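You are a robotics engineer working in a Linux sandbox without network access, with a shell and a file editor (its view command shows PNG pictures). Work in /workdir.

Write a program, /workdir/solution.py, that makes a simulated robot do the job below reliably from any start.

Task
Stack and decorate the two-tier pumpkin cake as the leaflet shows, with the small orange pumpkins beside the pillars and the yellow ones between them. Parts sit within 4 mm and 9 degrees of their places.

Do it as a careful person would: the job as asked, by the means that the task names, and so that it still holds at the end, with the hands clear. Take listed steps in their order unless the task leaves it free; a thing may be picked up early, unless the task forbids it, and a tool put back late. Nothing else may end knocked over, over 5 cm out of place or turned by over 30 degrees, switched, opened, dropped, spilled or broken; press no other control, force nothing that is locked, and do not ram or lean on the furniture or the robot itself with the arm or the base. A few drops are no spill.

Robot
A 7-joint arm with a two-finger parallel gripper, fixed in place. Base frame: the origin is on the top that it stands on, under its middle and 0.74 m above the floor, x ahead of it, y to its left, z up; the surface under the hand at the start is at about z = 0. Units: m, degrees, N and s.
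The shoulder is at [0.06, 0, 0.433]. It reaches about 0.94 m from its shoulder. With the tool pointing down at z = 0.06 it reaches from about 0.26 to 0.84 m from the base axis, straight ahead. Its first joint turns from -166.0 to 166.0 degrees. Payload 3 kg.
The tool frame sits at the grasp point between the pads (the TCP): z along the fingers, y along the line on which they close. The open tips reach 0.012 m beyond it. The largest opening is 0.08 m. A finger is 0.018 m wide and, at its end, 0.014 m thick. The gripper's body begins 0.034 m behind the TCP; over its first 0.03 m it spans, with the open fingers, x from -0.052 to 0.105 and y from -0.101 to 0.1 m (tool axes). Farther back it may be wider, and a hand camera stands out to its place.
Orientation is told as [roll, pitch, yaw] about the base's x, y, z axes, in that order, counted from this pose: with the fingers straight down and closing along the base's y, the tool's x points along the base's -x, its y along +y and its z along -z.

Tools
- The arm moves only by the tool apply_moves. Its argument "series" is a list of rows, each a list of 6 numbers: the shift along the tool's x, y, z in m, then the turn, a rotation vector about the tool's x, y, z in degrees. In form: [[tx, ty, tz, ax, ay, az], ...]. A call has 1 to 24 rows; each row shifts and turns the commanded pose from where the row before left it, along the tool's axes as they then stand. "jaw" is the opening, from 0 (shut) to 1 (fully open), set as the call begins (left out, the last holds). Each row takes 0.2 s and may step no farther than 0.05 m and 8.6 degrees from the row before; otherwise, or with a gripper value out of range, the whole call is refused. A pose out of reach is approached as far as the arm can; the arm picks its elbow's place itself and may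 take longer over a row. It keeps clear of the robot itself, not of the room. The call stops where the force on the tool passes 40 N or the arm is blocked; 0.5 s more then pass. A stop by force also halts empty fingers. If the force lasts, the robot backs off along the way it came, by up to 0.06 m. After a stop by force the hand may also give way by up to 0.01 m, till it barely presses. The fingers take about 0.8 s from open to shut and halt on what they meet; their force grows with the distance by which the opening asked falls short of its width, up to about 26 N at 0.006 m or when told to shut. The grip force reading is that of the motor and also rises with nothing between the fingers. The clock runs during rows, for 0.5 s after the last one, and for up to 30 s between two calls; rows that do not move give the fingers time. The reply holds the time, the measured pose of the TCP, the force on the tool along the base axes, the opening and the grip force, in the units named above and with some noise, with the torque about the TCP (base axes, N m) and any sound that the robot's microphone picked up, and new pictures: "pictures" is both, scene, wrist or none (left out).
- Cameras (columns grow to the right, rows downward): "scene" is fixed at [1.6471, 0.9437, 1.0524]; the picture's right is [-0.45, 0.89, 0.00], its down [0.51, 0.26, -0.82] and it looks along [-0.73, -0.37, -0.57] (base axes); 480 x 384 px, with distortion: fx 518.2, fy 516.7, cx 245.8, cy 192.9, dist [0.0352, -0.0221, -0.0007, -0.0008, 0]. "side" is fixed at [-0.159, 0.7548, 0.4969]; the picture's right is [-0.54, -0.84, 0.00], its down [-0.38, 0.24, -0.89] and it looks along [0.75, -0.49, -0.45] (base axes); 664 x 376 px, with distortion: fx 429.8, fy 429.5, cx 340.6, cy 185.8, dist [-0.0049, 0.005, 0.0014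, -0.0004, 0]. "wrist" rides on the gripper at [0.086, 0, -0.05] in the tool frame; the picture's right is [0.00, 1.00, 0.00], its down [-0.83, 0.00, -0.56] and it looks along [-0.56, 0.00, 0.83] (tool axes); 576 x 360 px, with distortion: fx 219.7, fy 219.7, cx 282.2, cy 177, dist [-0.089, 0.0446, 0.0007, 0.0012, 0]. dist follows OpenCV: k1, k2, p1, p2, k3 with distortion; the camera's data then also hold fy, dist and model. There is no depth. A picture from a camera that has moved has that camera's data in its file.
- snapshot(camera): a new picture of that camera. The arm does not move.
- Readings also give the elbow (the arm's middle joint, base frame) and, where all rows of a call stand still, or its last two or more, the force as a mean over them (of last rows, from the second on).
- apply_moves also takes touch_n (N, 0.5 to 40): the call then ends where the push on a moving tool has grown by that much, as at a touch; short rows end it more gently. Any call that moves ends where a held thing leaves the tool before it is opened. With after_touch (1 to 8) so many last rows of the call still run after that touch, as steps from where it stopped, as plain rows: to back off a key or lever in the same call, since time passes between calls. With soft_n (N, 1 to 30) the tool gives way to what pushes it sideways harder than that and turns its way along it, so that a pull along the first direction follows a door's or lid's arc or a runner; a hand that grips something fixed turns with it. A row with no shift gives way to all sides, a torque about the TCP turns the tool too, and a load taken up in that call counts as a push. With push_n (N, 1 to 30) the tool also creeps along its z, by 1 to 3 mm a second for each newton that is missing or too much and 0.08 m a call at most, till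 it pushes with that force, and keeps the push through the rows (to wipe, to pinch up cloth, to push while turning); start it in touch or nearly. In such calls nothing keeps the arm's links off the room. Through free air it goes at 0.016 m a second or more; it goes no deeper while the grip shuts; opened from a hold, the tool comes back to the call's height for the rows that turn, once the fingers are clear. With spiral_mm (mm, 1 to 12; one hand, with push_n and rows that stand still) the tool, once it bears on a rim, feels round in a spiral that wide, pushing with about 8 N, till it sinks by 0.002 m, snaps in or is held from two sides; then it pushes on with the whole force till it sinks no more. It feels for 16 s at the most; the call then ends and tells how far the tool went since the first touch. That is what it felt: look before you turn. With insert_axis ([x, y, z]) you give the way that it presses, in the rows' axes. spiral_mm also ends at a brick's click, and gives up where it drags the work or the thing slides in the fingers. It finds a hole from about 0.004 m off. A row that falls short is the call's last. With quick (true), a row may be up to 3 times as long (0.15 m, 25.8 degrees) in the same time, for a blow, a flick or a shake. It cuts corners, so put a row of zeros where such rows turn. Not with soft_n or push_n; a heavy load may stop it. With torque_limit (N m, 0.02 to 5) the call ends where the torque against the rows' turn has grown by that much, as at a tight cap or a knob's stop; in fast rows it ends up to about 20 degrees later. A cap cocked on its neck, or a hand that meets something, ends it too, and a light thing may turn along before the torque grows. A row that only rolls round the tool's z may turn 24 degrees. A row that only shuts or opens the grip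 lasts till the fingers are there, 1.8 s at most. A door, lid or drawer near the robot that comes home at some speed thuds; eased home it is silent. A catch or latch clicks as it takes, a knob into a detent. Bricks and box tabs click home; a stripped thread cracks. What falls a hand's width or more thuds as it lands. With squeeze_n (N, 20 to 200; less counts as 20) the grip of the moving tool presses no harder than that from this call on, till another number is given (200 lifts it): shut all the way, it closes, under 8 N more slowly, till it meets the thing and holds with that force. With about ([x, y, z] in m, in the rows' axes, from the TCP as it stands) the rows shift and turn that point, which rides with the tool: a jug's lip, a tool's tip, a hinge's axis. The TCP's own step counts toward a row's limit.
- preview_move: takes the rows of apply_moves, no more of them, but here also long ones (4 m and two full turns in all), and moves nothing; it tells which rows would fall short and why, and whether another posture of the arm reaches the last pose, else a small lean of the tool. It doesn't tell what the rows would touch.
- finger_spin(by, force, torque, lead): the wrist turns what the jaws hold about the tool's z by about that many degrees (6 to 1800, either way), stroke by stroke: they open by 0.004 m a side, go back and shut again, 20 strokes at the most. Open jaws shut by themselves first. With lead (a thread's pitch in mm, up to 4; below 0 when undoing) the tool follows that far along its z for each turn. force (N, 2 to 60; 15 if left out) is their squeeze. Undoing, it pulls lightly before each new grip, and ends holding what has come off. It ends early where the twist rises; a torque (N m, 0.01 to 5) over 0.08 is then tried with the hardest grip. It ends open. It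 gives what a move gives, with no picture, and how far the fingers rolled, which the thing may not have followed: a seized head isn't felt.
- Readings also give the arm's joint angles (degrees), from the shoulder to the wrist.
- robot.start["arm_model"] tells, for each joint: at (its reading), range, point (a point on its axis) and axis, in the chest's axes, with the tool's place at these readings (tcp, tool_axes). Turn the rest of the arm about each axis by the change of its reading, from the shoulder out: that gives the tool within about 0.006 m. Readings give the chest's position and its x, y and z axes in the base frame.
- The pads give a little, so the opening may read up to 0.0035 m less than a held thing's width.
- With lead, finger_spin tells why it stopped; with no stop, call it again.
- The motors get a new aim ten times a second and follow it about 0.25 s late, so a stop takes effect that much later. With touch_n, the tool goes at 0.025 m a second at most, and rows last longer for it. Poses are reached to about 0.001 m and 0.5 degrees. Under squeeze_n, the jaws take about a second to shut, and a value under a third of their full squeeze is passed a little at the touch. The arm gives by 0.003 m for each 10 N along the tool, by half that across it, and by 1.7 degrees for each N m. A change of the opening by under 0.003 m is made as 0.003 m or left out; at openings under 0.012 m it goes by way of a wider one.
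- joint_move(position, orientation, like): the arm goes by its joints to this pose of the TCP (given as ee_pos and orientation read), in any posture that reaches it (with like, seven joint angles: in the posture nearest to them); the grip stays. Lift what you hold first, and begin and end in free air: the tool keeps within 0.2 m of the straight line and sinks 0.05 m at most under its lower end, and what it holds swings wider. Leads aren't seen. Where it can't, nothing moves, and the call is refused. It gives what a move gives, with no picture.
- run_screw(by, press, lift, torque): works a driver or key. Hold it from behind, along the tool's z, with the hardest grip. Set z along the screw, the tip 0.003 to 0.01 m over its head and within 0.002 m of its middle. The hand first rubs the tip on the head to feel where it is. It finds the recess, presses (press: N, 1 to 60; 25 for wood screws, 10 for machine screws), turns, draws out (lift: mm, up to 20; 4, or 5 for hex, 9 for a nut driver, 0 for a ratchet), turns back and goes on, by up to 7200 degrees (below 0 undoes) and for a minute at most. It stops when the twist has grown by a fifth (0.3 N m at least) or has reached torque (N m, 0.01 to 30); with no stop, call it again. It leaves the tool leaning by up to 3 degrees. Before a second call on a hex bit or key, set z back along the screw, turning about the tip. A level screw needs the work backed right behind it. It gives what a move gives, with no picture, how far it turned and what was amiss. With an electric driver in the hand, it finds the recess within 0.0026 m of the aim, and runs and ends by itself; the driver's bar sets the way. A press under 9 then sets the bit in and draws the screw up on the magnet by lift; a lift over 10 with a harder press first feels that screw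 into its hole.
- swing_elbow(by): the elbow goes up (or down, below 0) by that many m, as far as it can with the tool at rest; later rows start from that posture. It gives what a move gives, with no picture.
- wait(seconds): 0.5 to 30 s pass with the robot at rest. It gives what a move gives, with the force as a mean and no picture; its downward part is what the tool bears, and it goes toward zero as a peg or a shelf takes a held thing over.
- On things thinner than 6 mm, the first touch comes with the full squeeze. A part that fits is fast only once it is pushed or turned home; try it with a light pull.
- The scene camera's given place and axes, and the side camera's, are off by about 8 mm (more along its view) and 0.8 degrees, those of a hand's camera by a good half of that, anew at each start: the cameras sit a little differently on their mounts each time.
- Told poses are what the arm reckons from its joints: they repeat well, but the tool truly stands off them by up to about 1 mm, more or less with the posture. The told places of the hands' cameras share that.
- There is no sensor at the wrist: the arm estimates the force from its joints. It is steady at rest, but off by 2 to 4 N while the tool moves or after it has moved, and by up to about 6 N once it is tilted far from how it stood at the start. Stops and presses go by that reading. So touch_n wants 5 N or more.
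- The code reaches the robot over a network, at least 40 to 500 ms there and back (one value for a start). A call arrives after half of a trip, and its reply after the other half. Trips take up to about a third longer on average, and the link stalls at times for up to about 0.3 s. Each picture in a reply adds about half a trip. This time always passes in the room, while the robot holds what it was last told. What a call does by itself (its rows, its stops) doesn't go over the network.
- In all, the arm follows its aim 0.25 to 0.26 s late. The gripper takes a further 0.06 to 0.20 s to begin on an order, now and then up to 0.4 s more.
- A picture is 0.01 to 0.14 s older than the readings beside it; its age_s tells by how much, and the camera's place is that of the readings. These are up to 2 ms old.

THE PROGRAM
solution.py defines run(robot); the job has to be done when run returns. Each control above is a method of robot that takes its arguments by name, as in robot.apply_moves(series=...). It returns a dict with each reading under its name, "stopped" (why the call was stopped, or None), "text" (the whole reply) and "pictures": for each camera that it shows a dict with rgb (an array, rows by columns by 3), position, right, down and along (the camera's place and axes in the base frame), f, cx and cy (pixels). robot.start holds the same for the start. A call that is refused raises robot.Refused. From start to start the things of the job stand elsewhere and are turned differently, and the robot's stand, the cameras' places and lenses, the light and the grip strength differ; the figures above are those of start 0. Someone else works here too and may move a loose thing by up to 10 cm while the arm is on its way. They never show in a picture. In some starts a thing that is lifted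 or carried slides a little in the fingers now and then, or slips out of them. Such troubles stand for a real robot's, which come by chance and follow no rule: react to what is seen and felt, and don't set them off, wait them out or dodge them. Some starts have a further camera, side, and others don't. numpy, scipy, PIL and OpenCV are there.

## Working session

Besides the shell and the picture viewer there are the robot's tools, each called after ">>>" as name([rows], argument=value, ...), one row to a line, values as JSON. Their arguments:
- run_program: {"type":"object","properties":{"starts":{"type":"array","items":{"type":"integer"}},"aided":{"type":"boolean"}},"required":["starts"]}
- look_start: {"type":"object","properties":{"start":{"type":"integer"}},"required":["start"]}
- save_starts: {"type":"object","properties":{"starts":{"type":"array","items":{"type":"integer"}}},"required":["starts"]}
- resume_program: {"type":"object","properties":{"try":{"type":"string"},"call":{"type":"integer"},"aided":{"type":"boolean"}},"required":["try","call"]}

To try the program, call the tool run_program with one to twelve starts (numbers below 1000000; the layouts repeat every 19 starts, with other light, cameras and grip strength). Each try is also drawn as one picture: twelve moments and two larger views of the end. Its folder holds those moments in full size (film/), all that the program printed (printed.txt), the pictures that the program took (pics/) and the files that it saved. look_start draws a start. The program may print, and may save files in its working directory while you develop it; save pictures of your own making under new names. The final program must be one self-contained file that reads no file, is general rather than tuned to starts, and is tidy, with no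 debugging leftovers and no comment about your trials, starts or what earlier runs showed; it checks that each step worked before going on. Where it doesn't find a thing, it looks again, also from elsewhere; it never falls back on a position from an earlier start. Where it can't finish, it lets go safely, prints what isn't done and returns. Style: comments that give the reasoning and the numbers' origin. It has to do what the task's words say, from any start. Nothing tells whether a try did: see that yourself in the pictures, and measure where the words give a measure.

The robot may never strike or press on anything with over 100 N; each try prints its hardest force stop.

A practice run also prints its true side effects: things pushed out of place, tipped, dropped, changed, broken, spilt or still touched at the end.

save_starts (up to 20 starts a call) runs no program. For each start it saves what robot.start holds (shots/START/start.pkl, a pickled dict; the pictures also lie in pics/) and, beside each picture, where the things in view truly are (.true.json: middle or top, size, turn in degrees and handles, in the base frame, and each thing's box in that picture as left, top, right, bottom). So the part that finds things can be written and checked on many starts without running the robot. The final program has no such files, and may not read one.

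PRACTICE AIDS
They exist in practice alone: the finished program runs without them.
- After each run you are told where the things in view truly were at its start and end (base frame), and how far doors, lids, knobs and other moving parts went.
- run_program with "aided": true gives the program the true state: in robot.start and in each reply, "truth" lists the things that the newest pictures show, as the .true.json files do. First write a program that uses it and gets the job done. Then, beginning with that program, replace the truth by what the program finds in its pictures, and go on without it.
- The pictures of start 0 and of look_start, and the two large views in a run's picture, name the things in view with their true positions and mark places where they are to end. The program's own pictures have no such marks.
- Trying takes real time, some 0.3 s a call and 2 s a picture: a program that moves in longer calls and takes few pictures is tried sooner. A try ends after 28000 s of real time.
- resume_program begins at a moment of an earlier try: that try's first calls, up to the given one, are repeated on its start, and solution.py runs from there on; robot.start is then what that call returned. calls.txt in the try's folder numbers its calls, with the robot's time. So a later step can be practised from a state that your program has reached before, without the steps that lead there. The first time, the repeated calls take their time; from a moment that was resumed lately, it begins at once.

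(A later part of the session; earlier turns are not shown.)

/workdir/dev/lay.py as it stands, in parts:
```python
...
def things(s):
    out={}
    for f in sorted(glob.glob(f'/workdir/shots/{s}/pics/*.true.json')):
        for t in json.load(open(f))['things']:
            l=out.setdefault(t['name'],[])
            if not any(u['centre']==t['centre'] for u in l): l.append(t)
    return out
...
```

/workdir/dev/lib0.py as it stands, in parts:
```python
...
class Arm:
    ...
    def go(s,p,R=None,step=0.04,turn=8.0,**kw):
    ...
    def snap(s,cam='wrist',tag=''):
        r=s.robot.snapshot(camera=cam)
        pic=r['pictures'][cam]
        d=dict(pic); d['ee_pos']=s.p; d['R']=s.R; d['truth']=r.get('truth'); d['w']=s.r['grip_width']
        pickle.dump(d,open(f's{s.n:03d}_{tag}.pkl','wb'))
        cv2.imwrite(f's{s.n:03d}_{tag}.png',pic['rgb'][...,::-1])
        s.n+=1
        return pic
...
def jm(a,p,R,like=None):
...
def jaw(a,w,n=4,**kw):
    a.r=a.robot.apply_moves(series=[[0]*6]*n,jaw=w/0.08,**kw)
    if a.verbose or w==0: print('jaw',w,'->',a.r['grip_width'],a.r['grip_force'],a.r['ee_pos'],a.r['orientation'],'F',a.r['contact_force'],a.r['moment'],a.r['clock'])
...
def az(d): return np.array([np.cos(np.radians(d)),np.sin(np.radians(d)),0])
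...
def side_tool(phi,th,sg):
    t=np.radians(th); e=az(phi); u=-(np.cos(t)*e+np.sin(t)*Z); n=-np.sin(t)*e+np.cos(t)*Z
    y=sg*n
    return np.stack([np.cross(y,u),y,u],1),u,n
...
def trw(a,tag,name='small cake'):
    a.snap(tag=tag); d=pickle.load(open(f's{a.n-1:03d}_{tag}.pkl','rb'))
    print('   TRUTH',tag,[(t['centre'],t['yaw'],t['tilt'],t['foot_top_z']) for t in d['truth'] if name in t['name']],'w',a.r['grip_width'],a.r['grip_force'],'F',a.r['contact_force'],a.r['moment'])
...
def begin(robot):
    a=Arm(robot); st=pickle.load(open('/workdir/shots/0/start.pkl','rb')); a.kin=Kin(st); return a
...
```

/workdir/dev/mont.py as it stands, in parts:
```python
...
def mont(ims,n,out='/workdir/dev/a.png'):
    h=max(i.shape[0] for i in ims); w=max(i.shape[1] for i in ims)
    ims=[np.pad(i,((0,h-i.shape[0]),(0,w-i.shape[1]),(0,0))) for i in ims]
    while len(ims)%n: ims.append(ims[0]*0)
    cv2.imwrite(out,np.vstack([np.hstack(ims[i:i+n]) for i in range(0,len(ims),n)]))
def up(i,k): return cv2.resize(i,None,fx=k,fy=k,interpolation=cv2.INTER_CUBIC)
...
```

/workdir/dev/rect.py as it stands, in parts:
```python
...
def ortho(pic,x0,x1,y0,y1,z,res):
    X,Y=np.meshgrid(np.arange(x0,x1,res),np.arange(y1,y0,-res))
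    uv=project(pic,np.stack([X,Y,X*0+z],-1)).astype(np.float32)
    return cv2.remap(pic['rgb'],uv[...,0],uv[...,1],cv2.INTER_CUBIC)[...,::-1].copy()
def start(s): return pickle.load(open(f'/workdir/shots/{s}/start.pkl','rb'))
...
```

```bash
cd /workdir; cat dev/body.py dev/rect.py dev/ba.py dev/show.py dev/mont.py dev/lay.py dev/pr.sh; ls runs | tail -5; ls runs/054_start0; cat shots/0/pics/*scene*.true.json | head -80
```

```text
import numpy as np
from lib0 import *
def box_points(lo,hi,step=0.012):
    ax=[np.linspace(l,h,max(2,int(np.ceil((h-l)/step))+1)) for l,h in zip(lo,hi)]
    g=np.stack(np.meshgrid(*ax,indexing='ij'),-1).reshape(-1,3)
    return g[((g==lo)|(g==hi)).any(1)]
def hand(w):
    S=[]
    def add(P,r): S.extend([*p,r] for p in P)
    add(box_points([-0.012,-0.092,-0.094],[0.012,0.092,-0.046]),0.01)
    add(box_points([-0.02,-0.092,-0.094],[0.02,0.092,-0.07]),0.011)
    add(box_points([-0.052,-0.02,-0.075],[-0.03,0.02,-0.035]),0)
    add(box_points([0.03,-0.022,-0.075],[0.105,0.022,-0.035]),0)
    add([[0,0,z] for z in (-0.125,-0.15,-0.18,-0.21,-0.245)],0.047)
    add([[-0.035,-0.035,-0.127],[-0.05,-0.05,-0.125]],0.026)
    add([[0,y,-0.112] for y in (0.05,0.07,0.09)],0.012)
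    return np.array(S)
def arm(kin,q,w=0):
    p,R,P,A=kin.fk(np.array(q,float)); H=hand(w); H=np.c_[H[:,:3]@R.T+p,H[:,3]]
    W=P[4]; S=[]
    for t in (0,0.045): S.append([*(W+(P[6]-W)/np.linalg.norm(P[6]-W)*t),0.055])
    S+=[[*(W+0.04*A[5]),0.056],[*(W+0.078*A[5]),0.055]]
    for t,o,r in ((0.05,0.09,0.04),(0.1,0.08,0.04),(0.15,0.06,0.045),(0.19,0.02,0.06),(0.24,0,0.06),(0.3,0,0.06)): S.append([*(W-t*A[4]+o*A[5]),r])
    return np.r_[H,S]
import pickle,glob,cv2,numpy as np
def project(pic,P):
    d=np.asarray(P)-pic['position']
    z=d@pic['along']; x=d@pic['right']/z; y=d@pic['down']/z
    k1,k2,p1,p2,k3=pic['dist']; r2=x*x+y*y; k=1+k1*r2+k2*r2**2+k3*r2**3
    return np.stack([pic['f']*(x*k+2*p1*x*y+p2*(r2+2*x*x))+pic['cx'],pic['fy']*(y*k+p1*(r2+2*y*y)+2*p2*x*y)+pic['cy']],-1)
def rays(pic,uv):
    uv=np.asarray(uv,float).reshape(-1,1,2)
    K=np.array([[pic['f'],0,pic['cx']],[0,pic['fy'],pic['cy']],[0,0,1]])
    n=cv2.undistortPointsIter(uv,K,np.array(pic['dist'],float),None,None,(3,30,1e-9)).reshape(-1,2)
    return n[:,:1]*pic['right']+n[:,1:]*pic['down']+pic['along']
def onz(pic,uv,z):
    d=rays(pic,uv); return pic['position']+d*((z-pic['position'][2])/d[:,2])[:,None]
def ortho(pic,x0,x1,y0,y1,z,res):
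    X,Y=np.meshgrid(np.arange(x0,x1,res),np.arange(y1,y0,-res))
    uv=project(pic,np.stack([X,Y,X*0+z],-1)).astype(np.float32)
    return cv2.remap(pic['rgb'],uv[...,0],uv[...,1],cv2.INTER_CUBIC)[...,::-1].copy()
def start(s): return pickle.load(open(f'/workdir/shots/{s}/start.pkl','rb'))
def tri(obs):
    A=np.zeros((3,3)); b=np.zeros(3)
    for pic,uv in obs:
        d=rays(pic,uv)[0]; d/=np.linalg.norm(d); M=np.eye(3)-np.outer(d,d); A+=M; b+=M@pic['position']
    return np.linalg.solve(A,b)
def L(run,k): return pickle.load(open(glob.glob(f'/workdir/runs/{run:03d}_*/s{k:03d}*.pkl')[0],'rb'))
from rect import *; from mont import *
from scipy.optimize import least_squares
from scipy.spatial.transform import Rotation as Rot
from scipy.ndimage import map_coordinates
np.set_printoptions(suppress=True,precision=4,linewidth=200)
def circ(pic,c,r,z,span):
    g=pic['rgb'].astype(float).mean(2)
    a=np.linspace(0,2*np.pi,32,endpoint=False); e=np.stack([np.cos(a),np.sin(a),0*a],1)
    c=np.array([c[0],c[1],z])
    X,Y=np.meshgrid(*[np.arange(-r-0.005,r+0.005,0.0004)]*2)
    uv=project(pic,c+np.stack([X,Y,0*X],-1)); v=map_coordinates(g,[uv[...,1],uv[...,0]],order=1)
    if uv[...,1].max()>245 or uv.min()<0: return None
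    m=v<0.6*np.percentile(v,80)
    if m.sum()<20: return None
    c=c+[X[m].mean(),Y[m].mean(),0]
    for it in range(2):
        t=np.linspace(r-span,r+span,41)
        uv=project(pic,c+e[:,None]*t[None,:,None]); v=map_coordinates(g,[uv[...,1],uv[...,0]],order=3)
        lev=(v[:,:6].mean(1)+v[:,-6:].mean(1))/2
        k=np.array([np.interp(l,np.maximum.accumulate(x),t) for x,l in zip(v,lev)])
        s=np.linalg.lstsq(np.c_[e[:,:2],np.ones(32)],k,rcond=None)[0]
        c[:2]+=s[:2]; r=s[2]
    return project(pic,c),r
if __name__=='__main__':
  for run,ks,C in ((6,range(6),(0.465,0.255)),(4,range(3),(0.465,0.205))):
    pics=[L(run,k) for k in ks]
    H=[(0.045,a,0.0085) for a in (30,150,270)]+[(0.081,a,0.003) for a in (30,150,210,270,330)]
    obs=[]
    for i,p in enumerate(pics):
        for j,(r,a,hr) in enumerate(H):
            o=circ(p,np.array(C)+r*np.array([np.cos(np.radians(a)),np.sin(np.radians(a))]),hr,0.075,0.002)
            if o: obs.append((i,j,o[0],o[1]))
    print(len(obs),np.array([o[3] for o in obs])*1e3)
    def res(x,free=True):
        out=[]
        P=[]
        for i,p in enumerate(pics):
            R=np.stack([p['right'],p['down'],p['along']],1); q=dict(p); d=x[12+6*i:18+6*i]
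            q['position']=p['position']+R@(x[:3]+d[:3]); R=R@Rot.from_rotvec(x[3:6]+d[3:]).as_matrix(); q['right'],q['down'],q['along']=R.T; P.append(q)
            out+=list(d[:3]/0.0005)+list(d[3:]/0.0008)
        for i,j,uv,_ in obs:
            r=x[10] if j<3 else x[11]; a=np.radians(H[j][1])+x[9]
            out+=list((project(P[i],x[6:9]+[r*np.cos(a),r*np.sin(a),0])-uv)/0.12)
        return np.r_[out,x[:3]/0.004,x[3:6]/0.008]
    s=least_squares(res,np.r_[np.zeros(6),C,0.075,0,0.045,0.081,np.zeros(6*len(pics))],x_scale=1e-3)
    sd=np.sqrt(np.diag(np.linalg.inv(s.jac.T@s.jac)))
    print(s.x[:12]*1e3,'\n',sd[:12]*1e3,'\nrms px',np.sqrt(np.mean(s.fun[6*len(pics):-6]**2))*0.12); print(s.x[12:].reshape(-1,6)*1e3)
import sys,glob
from mont import *
run=sys.argv[1]; mode=sys.argv[2]
fs=sorted(glob.glob(f'/workdir/runs/{run}_*/s[0-9]*.png'))
if len(sys.argv)>3: fs=[fs[int(k)] for k in sys.argv[3:]]
out=[]
for f in fs:
    i=cv2.imread(f)
    if i.shape[1]==576:
        i=up(gam(np.rot90(i[100:350,130:440],1),.8),1.2) if mode=='side' else up(gam(i[::-1,::-1][0:300,170:420],.8),1.6)
    i=i.copy(); cv2.putText(i,f.split('/')[-1][:-4],(5,20),0,0.6,(0,255,0),2); out.append(i)
mont(out,5)
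import cv2,numpy as np,sys
def mont(ims,n,out='/workdir/dev/a.png'):
    h=max(i.shape[0] for i in ims); w=max(i.shape[1] for i in ims)
    ims=[np.pad(i,((0,h-i.shape[0]),(0,w-i.shape[1]),(0,0))) for i in ims]
    while len(ims)%n: ims.append(ims[0]*0)
    cv2.imwrite(out,np.vstack([np.hstack(ims[i:i+n]) for i in range(0,len(ims),n)]))
def up(i,k): return cv2.resize(i,None,fx=k,fy=k,interpolation=cv2.INTER_CUBIC)
def gam(i,g): return (255*(i/255.)**g).astype(np.uint8)
import json,glob,numpy as np
def things(s):
    out={}
    for f in sorted(glob.glob(f'/workdir/shots/{s}/pics/*.true.json')):
        for t in json.load(open(f))['things']:
            l=out.setdefault(t['name'],[])
            if not any(u['centre']==t['centre'] for u in l): l.append(t)
    return out
if __name__=='__main__':
  for s in range(19):
    t=things(s); C=t['large cake tier'][0]; T=t['small cake tier'][0]; Lf=t.get('cake leaflet',[dict(centre=[0,0],yaw=0)])[0]
    d=np.array(C['centre'][:2])-T['centre'][:2]; by=(T['yaw'])%360-180; cy=C['yaw']%360-180
    print(s,'T',T['centre'][:2],'by',by,'cy',cy,'dist %.3f'%np.linalg.norm(d),'dir rel board %.0f'%((np.degrees(np.arctan2(d[1],d[0]))-by)%360),'leaf',Lf['centre'][:2],Lf['yaw'],'reach %.3f'%np.hypot(T['centre'][0]-.06,T['centre'][1]),'side' if glob.glob(f'/workdir/shots/{s}/pics/*side.png') else '')
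sed -e 's/ q \[[^]]*\]//; s/like \[[^]]*\]//; s/fk err \[[^]]*\]//; s/ deg \[[^]]*\]//; s/ M \[[^]]*\]//; s/None \[\]//' /workdir/runs/$1*/printed.txt | cut -c1-200
050_start0
051_start0
052_start0
053_start0
054_start0
calls.txt
film
film.png
pics
printed.txt
s000_41.pkl
s000_41.png
s001_lift6.pkl
s001_lift6.png
s002_lift30.pkl
s002_lift30.png
s003_level.pkl
s003_level.png
s004_wait.pkl
s004_wait.png
s005_wait.pkl
s005_wait.png
s006_wait.pkl
s006_wait.png
solution.py
{"time_s": 0.0, "things": [{"name": "cake pillar", "centre": [0.684, 0.355, 0.07], "size": [0.016, 0.016, 0.115], "yaw": -177.0, "tilt": 0, "foot_top_z": [0.012, 0.127], "box": [206, 224, 212, 253]}, {"name": "cake pillar", "centre": [0.749, 0.358, 0.07], "size": [0.016, 0.016, 0.115], "yaw": -177.0, "tilt": 0, "foot_top_z": [0.012, 0.127], "box": [195, 238, 202, 268]}, {"name": "cake pillar", "centre": [0.814, 0.362, 0.07], "size": [0.016, 0.016, 0.115], "yaw": -177.0, "tilt": 0, "foot_top_z": [0.012, 0.127], "box": [184, 252, 191, 283]}, {"name": "small sugar pumpkin", "centre": [0.262, 0.37, 0.036], "size": [0.025, 0.025, 0.044], "yaw": -178.0, "tilt": 0, "foot_top_z": [0.014, 0.058], "box": [270, 173, 277, 181]}, {"name": "small sugar pumpkin", "centre": [0.198, 0.368, 0.036], "size": [0.025, 0.025, 0.044], "yaw": -178.0, "tilt": 0, "foot_top_z": [0.014, 0.058], "box": [277, 164, 283, 171]}, {"name": "small sugar pumpkin", "centre": [0.2, 0.303, 0.036], "size": [0.025, 0.025, 0.044], "yaw": -178.0, "tilt": 0, "foot_top_z": [0.014, 0.058], "box": [260, 160, 267, 167]}, {"name": "small sugar pumpkin", "centre": [0.265, 0.305, 0.036], "size": [0.025, 0.025, 0.044], "yaw": -178.0, "tilt": 0, "foot_top_z": [0.014, 0.058], "box": [252, 169, 260, 176]}, {"name": "small sugar pumpkin", "centre": [0.133, 0.365,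 0.036], "size": [0.025, 0.025, 0.044], "yaw": -178.0, "tilt": 0, "foot_top_z": [0.014, 0.058], "box": [283, 155, 290, 162]}, {"name": "small sugar pumpkin", "centre": [0.135, 0.3, 0.036], "size": [0.025, 0.025, 0.044], "yaw": -178.0, "tilt": 0, "foot_top_z": [0.014, 0.058], "box": [266, 152, 274, 159]}, {"name": "small cake tier", "centre": [0.757, 0.209, 0.073], "size": [0.136, 0.136, 0.066], "yaw": -177.0, "tilt": 0, "foot_top_z": [0.04, 0.106], "box": [129, 220, 176, 262]}, {"name": "large sugar pumpkin", "centre": [0.244, 0.21, 0.041], "size": [0.044, 0.044, 0.054], "yaw": -178.0, "tilt": 0, "foot_top_z": [0.014, 0.068], "box": [229, 156, 241, 167]}, {"name": "cinnamon stick", "centre": [0.159, 0.206, 0.032], "size": [0.008, 0.008, 0.04], "yaw": -178.0, "tilt": 0, "foot_top_z": [0.012, 0.052]}, {"name": "cake leaflet", "centre": [0.465, -0.025, 0.133], "size": [0.42, 0.193, 0.265], "yaw": 180.0, "tilt": 0, "foot_top_z": [0.0, 0.265], "box": [80, 91, 201, 229]}, {"name": "large cake tier", "centre": [0.465, 0.255, 0.039], "size": [0.25, 0.25, 0.078], "yaw": -180.0, "tilt": 0, "foot_top_z": [0.0, 0.078], "box": [178, 172, 254, 234]}]}
```

View /workdir/start0/pics/000_side.png

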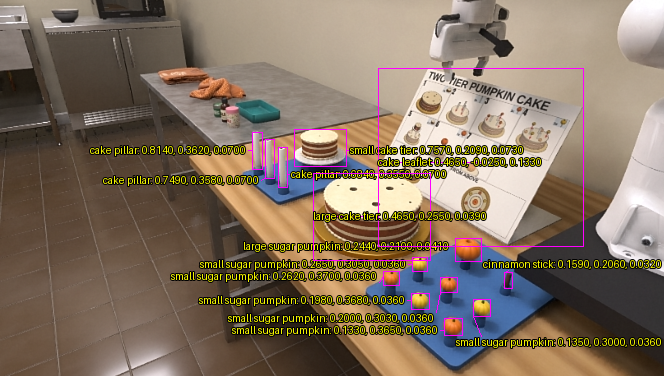

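View /workdir/start0/pics/000_scene.png

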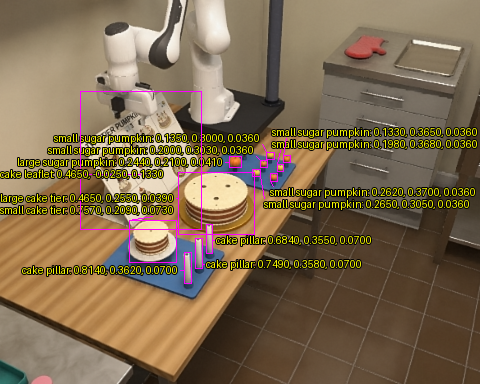

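```bash
cd /workdir; tail -n 22 runs/028_start0/solution.py; cat runs/054_start0/printed.txt; tail -n 30 runs/054_start0/calls.txt | cut -c1-150; tail -n 32 runs/006_start0/solution.py
```

```text
        R,u,n=side_tool(phi,th,sg); al=np.radians(al); L=0.098+sh-d
        rim=C+(-0.03-sh+L*np.cos(al))*e+(0.052+L*np.sin(al)-drop)*Z
        return rim+w/2*n-(0.012-o)*u,R
    th=29
    p,R=pose(0,th,0.08,0,drop=0.002); u=R[:,2]
    jm(a,p-0.02*u+0.12*Z,R,like=np.array([31,50,0,88,-86,56,-129.]))
    a.go(p-0.02*u+0.02*Z,R,step=0.02); a.go(p-0.02*u,R,step=0.004); a.go(p,R,step=0.004); trs(a,'d0',C,e)
    a.go(*pose(0,th,0.08,0.021,drop=0.002),step=0.004); trs(a,'in',C,e)
    d=0.028
    a.go(*pose(0,27,0.08,0.023,drop=0.0005),step=0.002,turn=1); trs(a,'a0',C,e)
    a.go(*pose(11,20.5,0.057,d),step=0.002,turn=1); trs(a,'a3',C,e)
    for w in (0.068,0.057):
        jaw(a,w,2); trs(a,f'w{w}',C,e)
    for al,th,w in ((13,19,0.0535),(15.5,17.5,0.05)):
        a.go(*pose(al,th,w,d),step=0.002,turn=1); jaw(a,w,2); a.r=robot.wait(seconds=0.5); trs(a,f'w{w}',C,e)
    a.go(*pose(17,16,w,d),step=0.002,turn=1); trs(a,'par',C,e)
    p,R=a.cmd
    a.go(p+0.005*Z,side_tool(phi,12,sg)[0],step=0.002,turn=1); trs(a,'lift5',C,e)
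    a.go(p+0.012*Z,side_tool(phi,8,sg)[0],step=0.002,turn=1); trs(a,'lift12',C,e)
    a.go(p+0.03*Z,side_tool(phi,4,sg)[0],step=0.002,turn=1); trs(a,'lift30',C,e)
    a.go(p+0.12*Z,side_tool(phi,0,sg)[0],step=0.006,turn=2); a.r=robot.wait(seconds=1); trs(a,'level',C,e)
    a.r=robot.wait(seconds=20); trs(a,'later',C,e)
41       shift  -8.8 side  0.3 z  55.8 tilt 16 yaw -175.0 tip r  31.3 w 0.0421 f 7.3 err [0.4 0.2 0.5] []
lift6    shift -10.6 side  0.1 z  61.7 tilt 15 yaw -175.0 tip r  31.5 w 0.0428 f 7.2 err [-0.4  0.6 -0.7] []
lift30   shift -15.3 side  0.6 z  90.2 tilt 8 yaw -176.0 tip r  32.1 w 0.0428 f 7.3 err [-0.8  0.3 -1. ] []
level    shift -18.6 side  1.2 z 166.0 tilt 1 yaw -176.0 tip r  31.5 w 0.0428 f 6.7 err [-0.7  0.3  0.1] []
wait     shift -18.6 side  1.2 z 166.0 tilt 1 yaw -176.0 tip r  31.3 w 0.0428 f 7.1 err [-0.6  0.2  0. ] []
wait     shift -18.6 side  1.2 z 166.0 tilt 1 yaw -176.0 tip r  31.3 w 0.0428 f 7.1 err [-0.6  0.2  0. ] []
wait     shift -18.6 side  1.2 z 166.0 tilt 1 yaw -176.0 tip r  31.3 w 0.0428 f 7.1 err [-0.6  0.2  0. ] []
161 190.7 s apply_moves
162 190.9 s snapshot
163 192.9 s apply_moves
164 193.1 s snapshot
165 194.5 s apply_moves
166 194.7 s snapshot
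167 197.1 s apply_moves
168 197.2 s snapshot
169 198.7 s apply_moves
170 198.8 s snapshot
171 200.7 s apply_moves
172 200.9 s snapshot
173 202.6 s apply_moves
174 203.9 s apply_moves
175 205.0 s wait
176 205.2 s snapshot
177 206.9 s apply_moves
178 207.1 s snapshot
179 209.2 s apply_moves
180 209.5 s snapshot
181 211.3 s apply_moves
182 211.5 s snapshot
183 213.7 s apply_moves
184 213.9 s snapshot
185 217.7 s wait
186 217.8 s snapshot
187 225.6 s wait
188 225.8 s snapshot
189 236.6 s wait
190 236.8 s snapshot
        r=a.robot.snapshot(camera=c); t=[(t['centre'],t['yaw'],t['tilt'],t['foot_top_z']) for t in r['truth'] if name in t['name']]
        if t: print('TRUTH',name,t); return t
def az(d): return np.array([np.cos(np.radians(d)),np.sin(np.radians(d)),0])
Z=np.array([0,0,1.])
def run(robot):
    a=Arm(robot); a.kin=Kin(robot.start)
    C=np.array([0.465,0.255,0])
    a.go(a.p+[0,0,0.08])
    jm(a,[0.45,0.25,0.36],tool(30))
    jm(a,[0.465,0.255,0.16],tool(30))
    for ax in (0,1):
        p=a.p; c=np.zeros(6)
        for d in [0.0004]*7+[-0.0004]*10+[0.003,-0.003,0.006,-0.006,0,0]:
            row=[0]*6; row[ax]=d; c+=row
            a.r=robot.apply_moves(series=[row]); print('small',np.round(c[:2]*1e3,1),np.round(a.R.T@(a.p-p)*1e3,1),a.r['contact_force'],a.r['orientation'])
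    for yaw,lean,d in ((-30,0,0.15),(30,-20,0.2),(90,15,0.15),(150,0,0.2),(210,0,0.15),(30,15,0.15)): 
        jm(a,campose(C+0.078*Z,tool(yaw,lean),d)+0.02*Z,tool(yaw,lean)); a.r=robot.wait(seconds=0.5); a.snap(tag='cake')
    P=[(0.684,0.355),(0.749,0.358),(0.814,0.362)]
    for p,h in zip(P,(30,-90,150)):
        R=tool(25,25); g=np.array([*p,0.118])
        jm(a,g+[-0.01,0,0.08],R); a.snap(tag='pil')
        a.go(g-0.035*R[:,2],R,jaw=0.5); a.go(g-0.035*R[:,2],R); a.snap(tag='pil')
        a.go(g,R,step=0.01); a.go(g,R); a.snap(tag='pil')
        jaw(a,0); a.snap(tag='pil')
        a.go(g+0.03*Z,R,step=0.005)
        a.go(g+0.12*Z,R,step=0.02); a.snap(tag='held')
        t=C+0.0438*az(h)+0.118*Z
        jm(a,t+0.11*Z,R); a.go(t+0.072*Z,R,step=0.02); a.go(t+0.072*Z,R); a.snap(tag='over')
        for dz in (0.066,0.063,0.060,0.055,0.04,0.02,0.005,0.0):
            r=a.go(t+dz*Z,R,step=0.005,touch_n=6)
            if r['stopped']: a.snap(tag='stop'); break
        jaw(a,0.035); a.go(a.p+0.08*Z); tr(a,'pillar')
```

```bash
cd /workdir; cat dev/lib0.py > solution.py; cat >> solution.py <<'EOF'
def truth(a,name):
    for c in ('wrist','side','scene'):
        r=a.robot.snapshot(camera=c); t=[t for t in r['truth'] if name in t['name']]
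        if t: return t
def run(robot):
    a=begin(robot); K=np.array([0.465,0.255,0])
    t=truth(a,'small cake')[0]; print(t, truth(a,'pillar'))
    R=a.R; c=R.T@(np.array(t['centre'])-a.p); c[1]=-0.0222; print('in hand',c)
    yaw=t['yaw']+180; pegs=[c+R.T@(0.045*az(yaw+k)) for k in (30,150,270)]; print(np.round(pegs,4))
    phi=129-yaw; e=az(phi); far=max(pegs,key=lambda v:v[2]); far[1]=-0.0222
    M=K+0.045*az(270)+0.127*Z
    R,u,n=side_tool(phi,15,1)
    p=M-R@far
    a.go(a.p+0.04*Z,step=0.01)
    q=np.array(a.r['joint angles'])
    jm(a,p+0.07*Z,R,like=np.array([65,51,0,114,-71,95,-104.]))
    trw(a,'over'); a.snap('side','over')
    a.go(p+0.018*Z-0.0025*e,R,step=0.01); trw(a,'18')
    a.go(p+0.008*Z-0.002*e,R,step=0.002); trw(a,'8')
    a.go(p+0.002*Z-0.0005*e,R,step=0.002); trw(a,'2'); a.snap('side','2')
    jaw(a,0.08,3); trw(a,'open'); a.snap('side','open')
    a.go(a.cmd[0]+0.012*e-0.002*Z,R,step=0.003); trw(a,'b12')
    a.go(a.cmd[0]+0.012*e-0.008*Z,R,step=0.003); trw(a,'b24')
    a.go(a.cmd[0]+0.04*e,R,step=0.006); trw(a,'b64')
    a.go(a.cmd[0]+0.04*e+0.04*Z,R); trw(a,'away'); a.snap('side','away')
EOF
```

```text
(no output)
```

>>> resume_program(try="054_start0", call=184, aided=true)

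```text
start 0: the program ran to its end; ended at 236 s after 25 calls; force stops 0; side effects: none; picture: runs/055_start0/film.png
truly, at the start (base frame, m): cake pillar middle [0.684, 0.355, 0.07], turned -177.0 degrees; cake pillar middle [0.749, 0.358, 0.07], turned -177.0 degrees; cake pillar middle [0.814, 0.362, 0.07], turned -177.0 degrees; small sugar pumpkin middle [0.262, 0.37, 0.036], turned -178.0 degrees; small sugar pumpkin middle [0.198, 0.368, 0.036], turned -178.0 degrees; small sugar pumpkin middle [0.2, 0.303, 0.036], turned -178.0 degrees; small sugar pumpkin middle [0.265, 0.305, 0.036], turned -178.0 degrees; small sugar pumpkin middle [0.133, 0.365, 0.036], turned -178.0 degrees; small sugar pumpkin middle [0.135, 0.3, 0.036], turned -178.0 degrees; small cake tier middle [0.757, 0.209, 0.073], turned -177.0 degrees; large sugar pumpkin middle [0.244, 0.21, 0.041], turned -178.0 degrees; cinnamon stick middle [0.159, 0.206, 0.032], turned -178.0 degrees; cake leaflet middle [0.465, -0.025, 0.133], turned 180.0 degrees; large cake tier middle [0.465, 0.255, 0.039], turned -180.0 degrees
truly, at the end (base frame, m): cake pillar middle [0.504, 0.278, 0.07], turned -177.0 degrees; cake pillar middle [0.426, 0.277, 0.07], turned -175.0 degrees; small sugar pumpkin middle [0.262, 0.37, 0.036], turned -178.0 degrees; small sugar pumpkin middle [0.198, 0.368, 0.036], turned -178.0 degrees; small sugar pumpkin middle [0.2, 0.303, 0.036], turned -178.0 degrees; small sugar pumpkin middle [0.265, 0.305, 0.036], turned -178.0 degrees; small sugar pumpkin middle [0.133, 0.365, 0.036], turned -178.0 degrees; small sugar pumpkin middle [0.135, 0.3, 0.036], turned -178.0 degrees; small cake tier middle [0.465, 0.256, 0.147], turned -180.0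 degrees; large sugar pumpkin middle [0.244, 0.21, 0.041], turned -178.0 degrees; cinnamon stick middle [0.159, 0.206, 0.032], turned -178.0 degrees; large cake tier middle [0.465, 0.255, 0.039], turned 180.0 degrees; decoration board middle [0.202, 0.258, 0.017], turned -178.0 degrees; cake leaflet middle [0.465, -0.025, 0.133], turned 180.0 degrees; tier board middle [0.755, 0.243, 0.026], turned -177.0 degrees
{'name': 'small cake tier', 'centre': [0.755, 0.201, 0.187], 'size': [0.136, 0.136, 0.066], 'yaw': -176.0, 'tilt': 1, 'foot_top_z': [0.153, 0.221]} [{'name': 'cake pillar', 'centre': [0.504, 0.278, 0.07], 'size': [0.016, 0.016, 0.115], 'yaw': -177.0, 'tilt': 0, 'foot_top_z': [0.012, 0.127]}, {'name': 'cake pillar', 'centre': [0.464, 0.21, 0.07], 'size': [0.016, 0.016, 0.115], 'yaw': -177.0, 'tilt': 0, 'foot_top_z': [0.012, 0.127]}, {'name': 'cake pillar', 'centre': [0.426, 0.277, 0.07], 'size': [0.016, 0.016, 0.115], 'yaw': -175.0, 'tilt': 0, 'foot_top_z': [0.012, 0.127]}]
in hand [-0.00111992 -0.0222      0.04337171]
[[ 0.0437 -0.0221  0.0473]
 [-0.0201 -0.0224  0.0026]
 [-0.0269 -0.0221  0.0802]]
jm [0.4459 0.2842 0.2392] err [0.2 0.3 0.1] deg [ 0.1  0.1 -0. ] like [  58.   29.    1.  123.  -63.   88. -116.] q [55.4, 29.2, 3.2, 122.4, -63.5, 88.4, -115.3] fk err [-0.1  0.7  0.3] F [2.2, -4.5, -4.8] t 218.2 None
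   TRUTH over [([0.469, 0.251, 0.222], -179.0, 15, [0.165, 0.279])] w 0.0428 7.2 F [2.2, -4.5, -4.8] [-0.02, 0.25, -0.06]
   TRUTH 18 [([0.47, 0.248, 0.17], -179.0, 15, [0.113, 0.227])] w 0.0428 7.4 F [0.3, -4.8, -3.8] [0.15, 0.16, 0.08]
   TRUTH 8 [([0.47, 0.249, 0.16], -179.0, 15, [0.103, 0.217])] w 0.0428 7.1 F [0.3, -4.5, -3.1] [0.22, 0.07, 0.1]
   TRUTH 2 [([0.469, 0.251, 0.154], -179.0, 15, [0.097, 0.211])] w 0.0428 7.1 F [0.5, -5.3, -3.6] [0.15, 0.11, 0.08]
   TRUTH open [([0.469, 0.255, 0.149], 180.0, 6, [0.108, 0.191])] w 0.0799 0.7 F [0.5, -5.5, -1.8] [0.07, 0.02, 0.0]
   TRUTH b12 [([0.467, 0.256, 0.149], -180.0, 3, [0.11, 0.187])] w 0.0799 1.2 F [1.2, -5.5, -1.5] [0.23, 0.0, 0.04]
   TRUTH b24 [([0.465, 0.256, 0.147], -180.0, 0, [0.114, 0.18])] w 0.0796 0.0 F [0.0, -4.9, -0.7] [0.17, 0.11, 0.28]
   TRUTH b64 [([0.465, 0.256, 0.147], -180.0, 0, [0.114, 0.18])] w 0.0796 0.0 F [1.8, -5.5, -2.2] [-0.05, 0.02, -0.07]
   TRUTH away [([0.465, 0.256, 0.147], -180.0, 0, [0.114, 0.18])] w 0.0796 0.1 F [0.9, -4.9, -1.9] [-0.02, 0.05, 0.0]
```

```bash
cd /workdir/dev; python -c "
from mont import *
import glob
fs=sorted(glob.glob('../runs/055*/s0*.png')); print([f[-14:] for f in fs])
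out=[]
for f in fs:
    i=cv2.imread(f)
    if i.shape[1]==664: out.append(up(i[60:270,260:520],1.7))
for k in (2,4,6,11):
    i=cv2.imread(fs[k]); out.append(up(np.rot90(i[60:360,110:460],1),1.1))
mont(out,4)"
```

```text
['/s000_over.png', '/s001_over.png', 't0/s002_18.png', 'rt0/s003_8.png', 'rt0/s004_2.png', 'rt0/s005_2.png', '/s006_open.png', '/s007_open.png', '0/s008_b12.png', '0/s009_b24.png', '0/s010_b64.png', '/s011_away.png', '/s012_away.png']
```

View /workdir/dev/a.png

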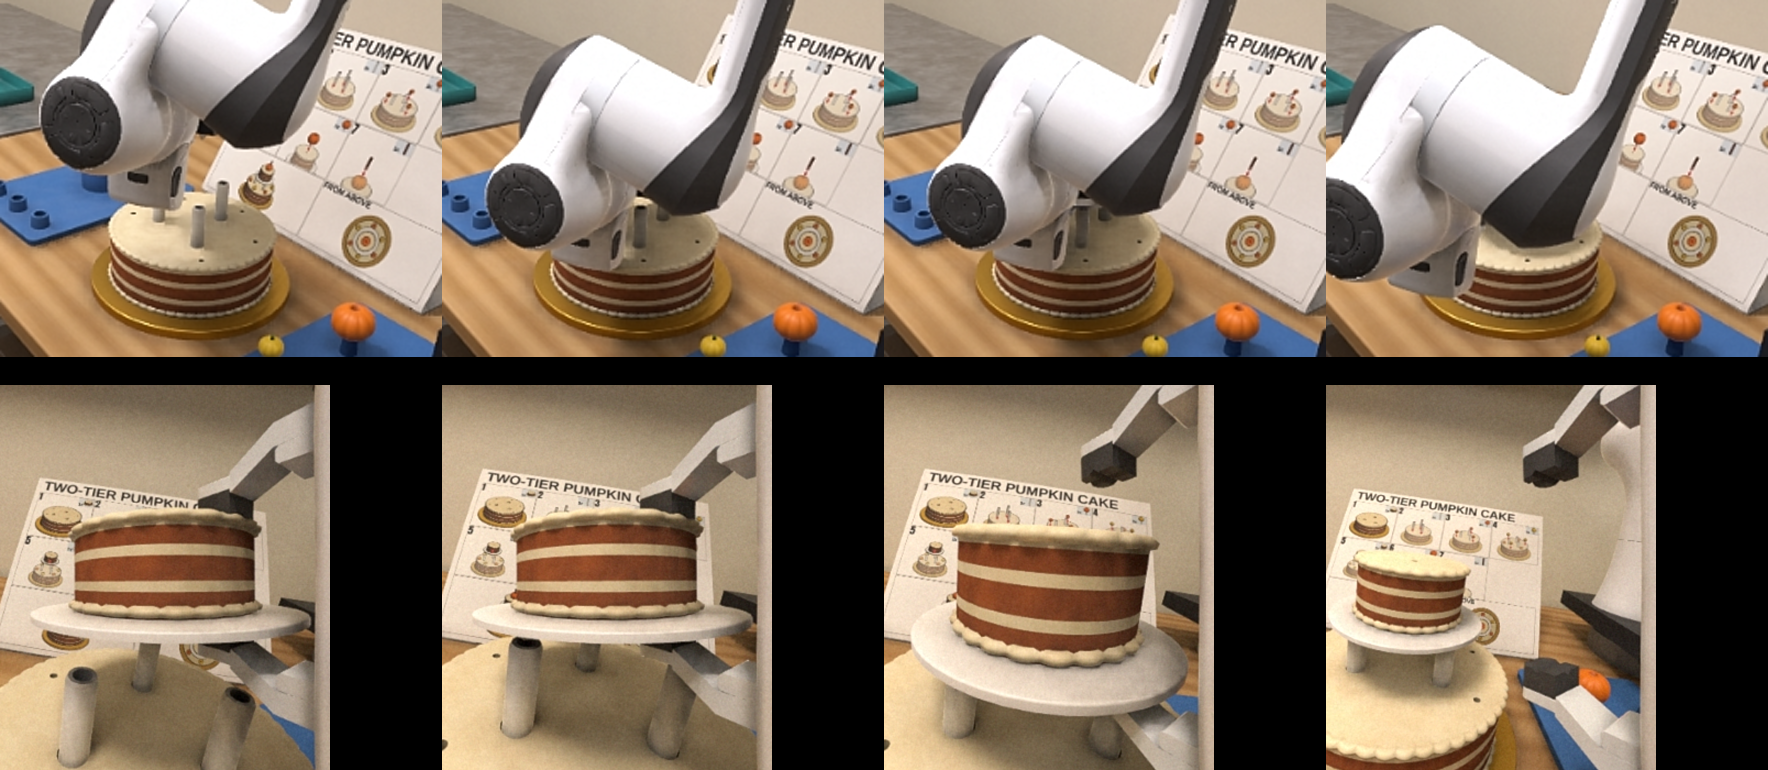

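```bash
cd /workdir/dev; python -c "
from lay import *
import pickle
for s in range(19):
    t=things(s); st=pickle.load(open(f'../shots/{s}/start.pkl','rb'))
    g=lambda n:[(x['centre'],x['yaw']) for x in t.get(n,[])]
    print(s,'cin',g('cinnamon stick'),'lp',g('large sugar pumpkin')[0][0] if g('large sugar pumpkin') else None,'cake',g('large cake tier'),'leaf',g('cake leaflet'),'ee',st['ee_pos'],st['orientation'][2])
print(st.keys()); print(set(n for s in range(19) for n in things(s)))
"; python -c "
import cv2; i=cv2.imread('/workdir/dev/all_scene.png'); print(i.shape); cv2.imwrite('/workdir/dev/b.png',cv2.resize(i,None,fx=1600/i.shape[1],fy=1600/i.shape[1],interpolation=cv2.INTER_AREA))"
```

```text
0 cin [([0.159, 0.206, 0.032], -178.0)] lp [0.244, 0.21, 0.041] cake [([0.465, 0.255, 0.039], -180.0)] leaf [([0.465, -0.025, 0.133], 180.0)] ee [0.5078, -0.0248, 0.2907] 0.1
1 cin [([0.235, 0.028, 0.032], 138.0)] lp [0.297, -0.029, 0.041] cake [([0.474, -0.184, 0.039], 135.0)] leaf [([0.275, -0.379, 0.133], 134.0)] ee [0.4035, -0.2232, 0.3134] 0.1
2 cin [([0.134, 0.228, 0.032], -177.0)] lp [0.218, 0.233, 0.041] cake [([0.465, 0.255, 0.039], -180.0)] leaf [([0.403, -0.033, 0.133], 173.0)] ee [0.4602, -0.0049, 0.3286] 0.0
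3 cin [([0.164, 0.206, 0.032], -170.0)] lp [0.247, 0.22, 0.041] cake [([0.465, 0.255, 0.039], -180.0)] leaf [([0.487, -0.025, 0.133], -176.0)] ee [0.4807, 0.2869, 0.2751] 0.0
4 cin [([0.145, 0.227, 0.032], 177.0)] lp [0.23, 0.223, 0.041] cake [([0.465, 0.255, 0.039], -180.0)] leaf [] ee [0.3443, 0.4222, 0.3168] 0.0
5 cin [([0.145, 0.241, 0.032], -168.0)] lp [0.228, 0.258, 0.041] cake [([0.465, 0.255, 0.039], 180.0)] leaf [] ee [0.2898, 0.4676, 0.2751] 0.2
6 cin [([0.163, 0.223, 0.032], -174.0)] lp [0.248, 0.232, 0.041] cake [([0.465, 0.255, 0.039], -180.0)] leaf [([0.462, -0.028, 0.133], 179.0)] ee [0.4085, -0.0393, 0.3549] 0.0
7 cin [([0.147, 0.222, 0.032], -164.0)] lp [0.228, 0.246, 0.041] cake [([0.465, 0.255, 0.039], -180.0)] leaf [([0.436, -0.031, 0.133], -174.0)] ee [0.4659, 0.1053, 0.332] 0.0
8 cin [([0.128, 0.255, 0.032], 172.0)] lp [0.212, 0.244, 0.041] cake [([0.465, 0.255, 0.039], -180.0)] leaf [] ee [0.4274, 0.3617, 0.33] 0.0
9 cin [([0.23, 0.031, 0.032], 138.0)] lp [0.293, -0.026, 0.041] cake [] leaf [] ee [0.4515, 0.2418, 0.3756] 0.0
10 cin [([0.15, 0.242, 0.032], -170.0)] lp [0.234, 0.257, 0.041] cake [([0.465, 0.255, 0.039], -180.0)] leaf [] ee [0.3857, 0.3829, 0.3263] 0.0
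11 cin [([0.13, 0.23, 0.032], -174.0)] lp [0.215, 0.239, 0.041] cake [([0.465, 0.255, 0.039], -180.0)] leaf [([0.449, -0.026, 0.133], 178.0)] ee [0.4301, 0.2253, 0.371] -0.1
12 cin [([0.16, 0.203, 0.032], -178.0)] lp [0.245, 0.206, 0.041] cake [([0.465, 0.205, 0.039], -180.0)] leaf [([0.483, -0.079, 0.133], 178.0)] ee [0.4566, -0.0029, 0.3407] 0.0
13 cin [([0.136, 0.24, 0.032], 175.0)] lp [0.221, 0.233, 0.041] cake [([0.465, 0.255, 0.039], -180.0)] leaf [([0.473, -0.028, 0.133], 180.0)] ee [0.4364, 0.3504, 0.3215] 0.0
14 cin [([0.123, 0.22, 0.032], -179.0)] lp [0.208, 0.221, 0.041] cake [([0.465, 0.255, 0.039], -180.0)] leaf [] ee [0.2133, 0.4358, 0.2964] 0.0
15 cin [([0.149, 0.209, 0.032], -178.0)] lp [0.234, 0.212, 0.041] cake [([0.465, 0.205, 0.039], -180.0)] leaf [([0.435, -0.077, 0.133], 178.0)] ee [0.4661, 0.1072, 0.3027] 0.0
16 cin [([0.162, 0.202, 0.032], -177.0)] lp [0.247, 0.207, 0.041] cake [([0.465, 0.255, 0.039], -180.0)] leaf [([0.437, -0.025, 0.133], 178.0)] ee [0.3477, 0.2869, 0.3152] 0.0
17 cin [([0.153, 0.179, 0.032], 179.0)] lp [0.238, 0.177, 0.041] cake [([0.465, 0.205, 0.039], -180.0)] leaf [([0.417, -0.075, 0.133], -175.0)] ee [0.5032, -0.0239, 0.3709] 0.0
18 cin [([0.137, 0.244, 0.032], 175.0)] lp [0.222, 0.236, 0.041] cake [([0.465, 0.255, 0.039], -180.0)] leaf [([0.488, -0.028, 0.133], 179.0)] ee [0.4824, -0.0571, 0.2839] 0.0
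dict_keys(['stopped', 'text', 'clock', 'ee_pos', 'orientation', 'contact_force', 'moment', 'grip_width', 'grip_force', 'joint angles', 'elbow', 'chest position', 'chest axes', 'pictures', 'arm_model'])
{'large sugar pumpkin', 'tier board', 'cake leaflet', 'cinnamon stick', 'decoration board', 'cake pillar', 'small sugar pumpkin', 'small cake tier', 'large cake tier'}
(1920, 1920, 3)
```

View /workdir/dev/b.png

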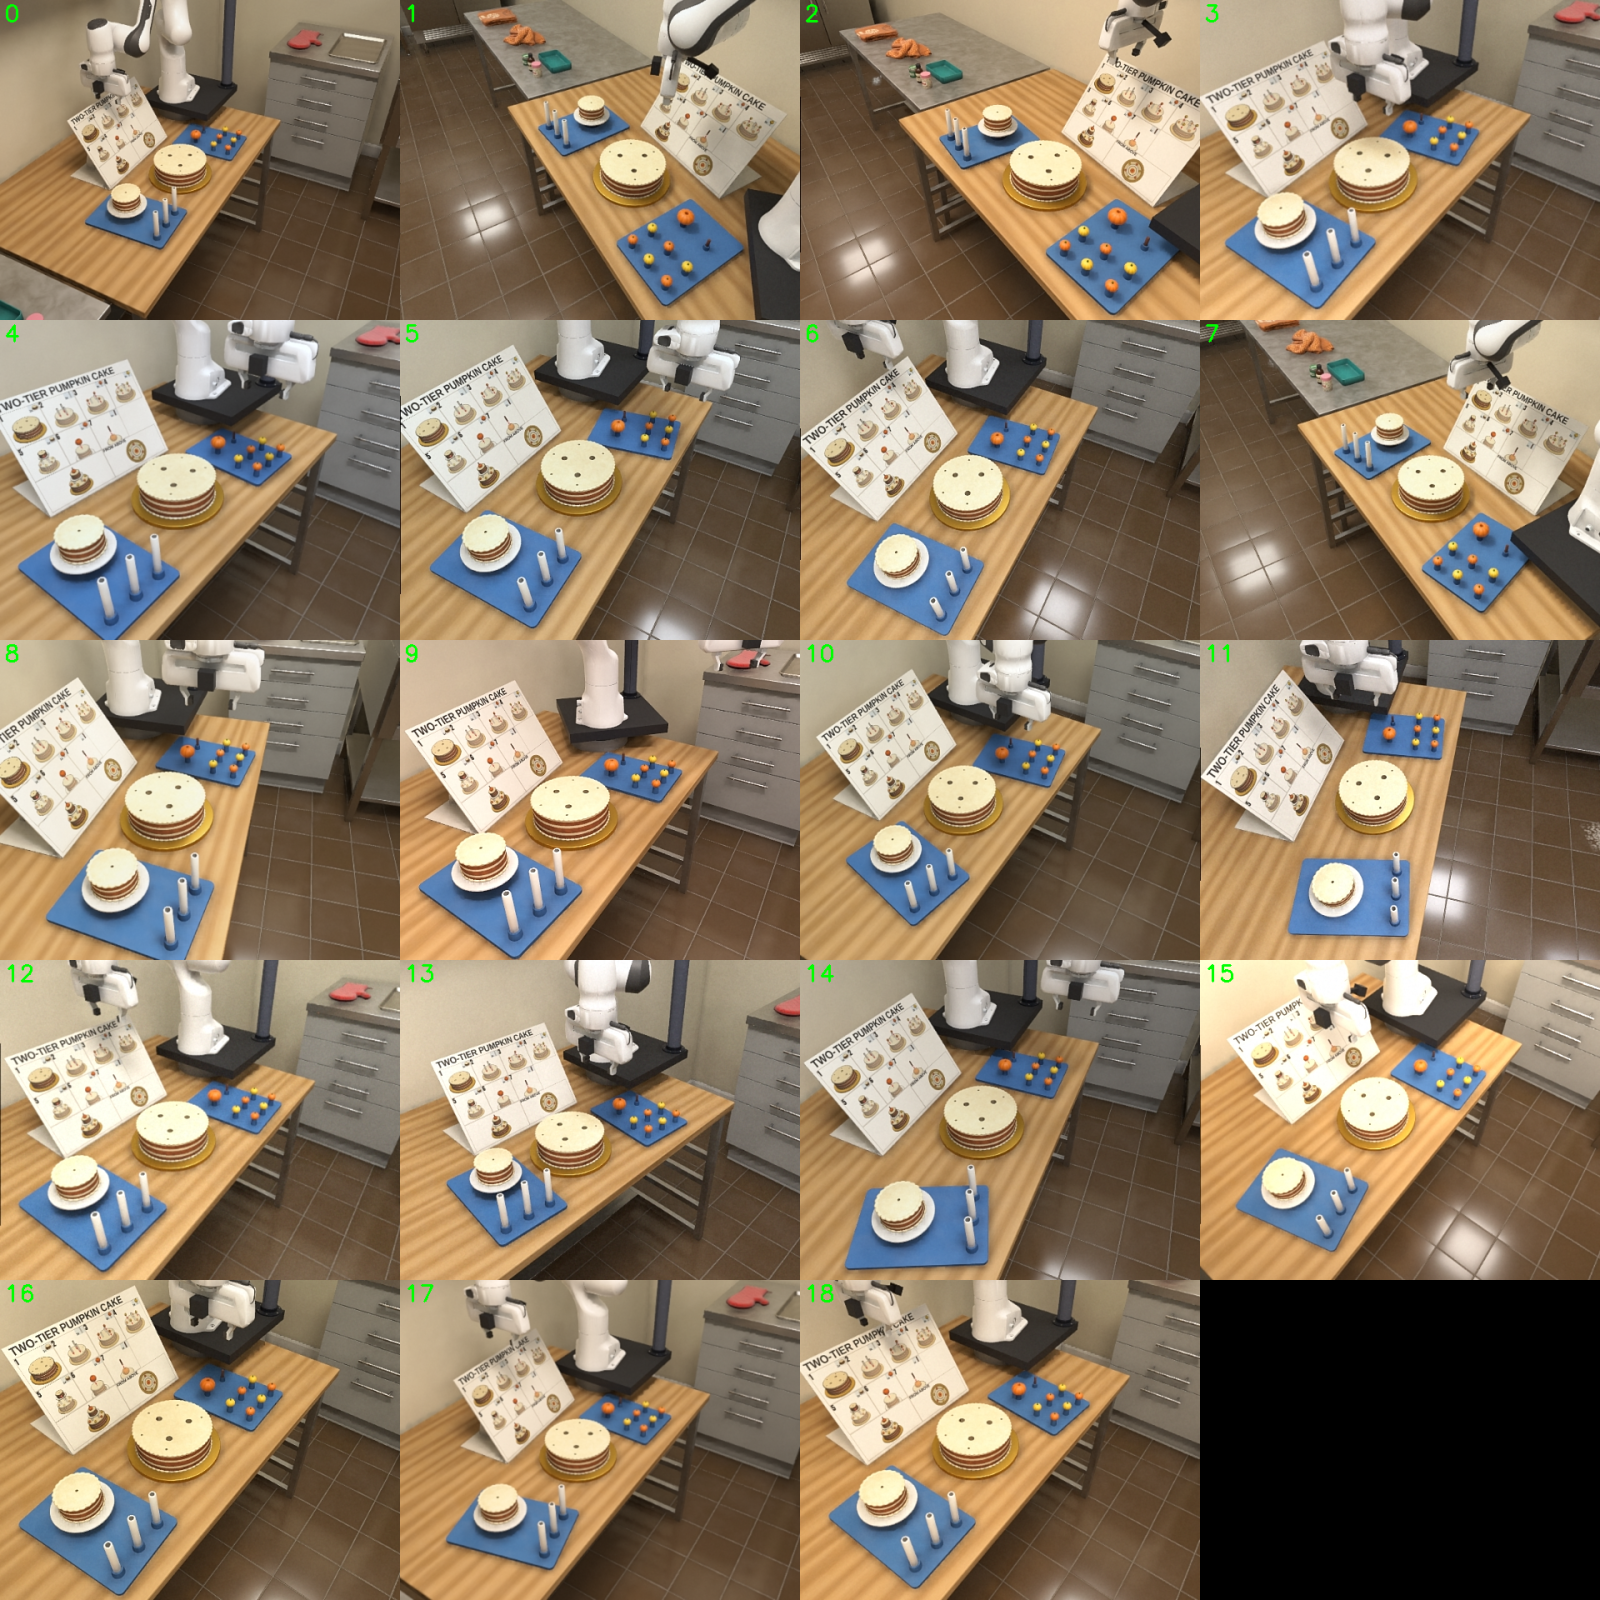

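```bash
cd /workdir/dev; python -c "
from rect import *; from mont import *
out=[]
for s in range(19):
    st=start(s); p=st['pictures'].get('side',st['pictures']['scene']) if s in (0,) else st['pictures']['scene']
    o=ortho(p,-0.3,0.3,-0.25,0.35,0.1,0.002); o=gam(o,0.6)
    cv2.rectangle(o,(int((-0.19+.3)/.002),int((.35-.217)/.002)),(int((.152+.3)/.002),int((.35+.12)/.002)),(0,255,0),1); cv2.putText(o,str(s),(5,20),0,.6,(0,0,255),2)
    out.append(o)
mont(out,5)"
```

```text
(no output)
```

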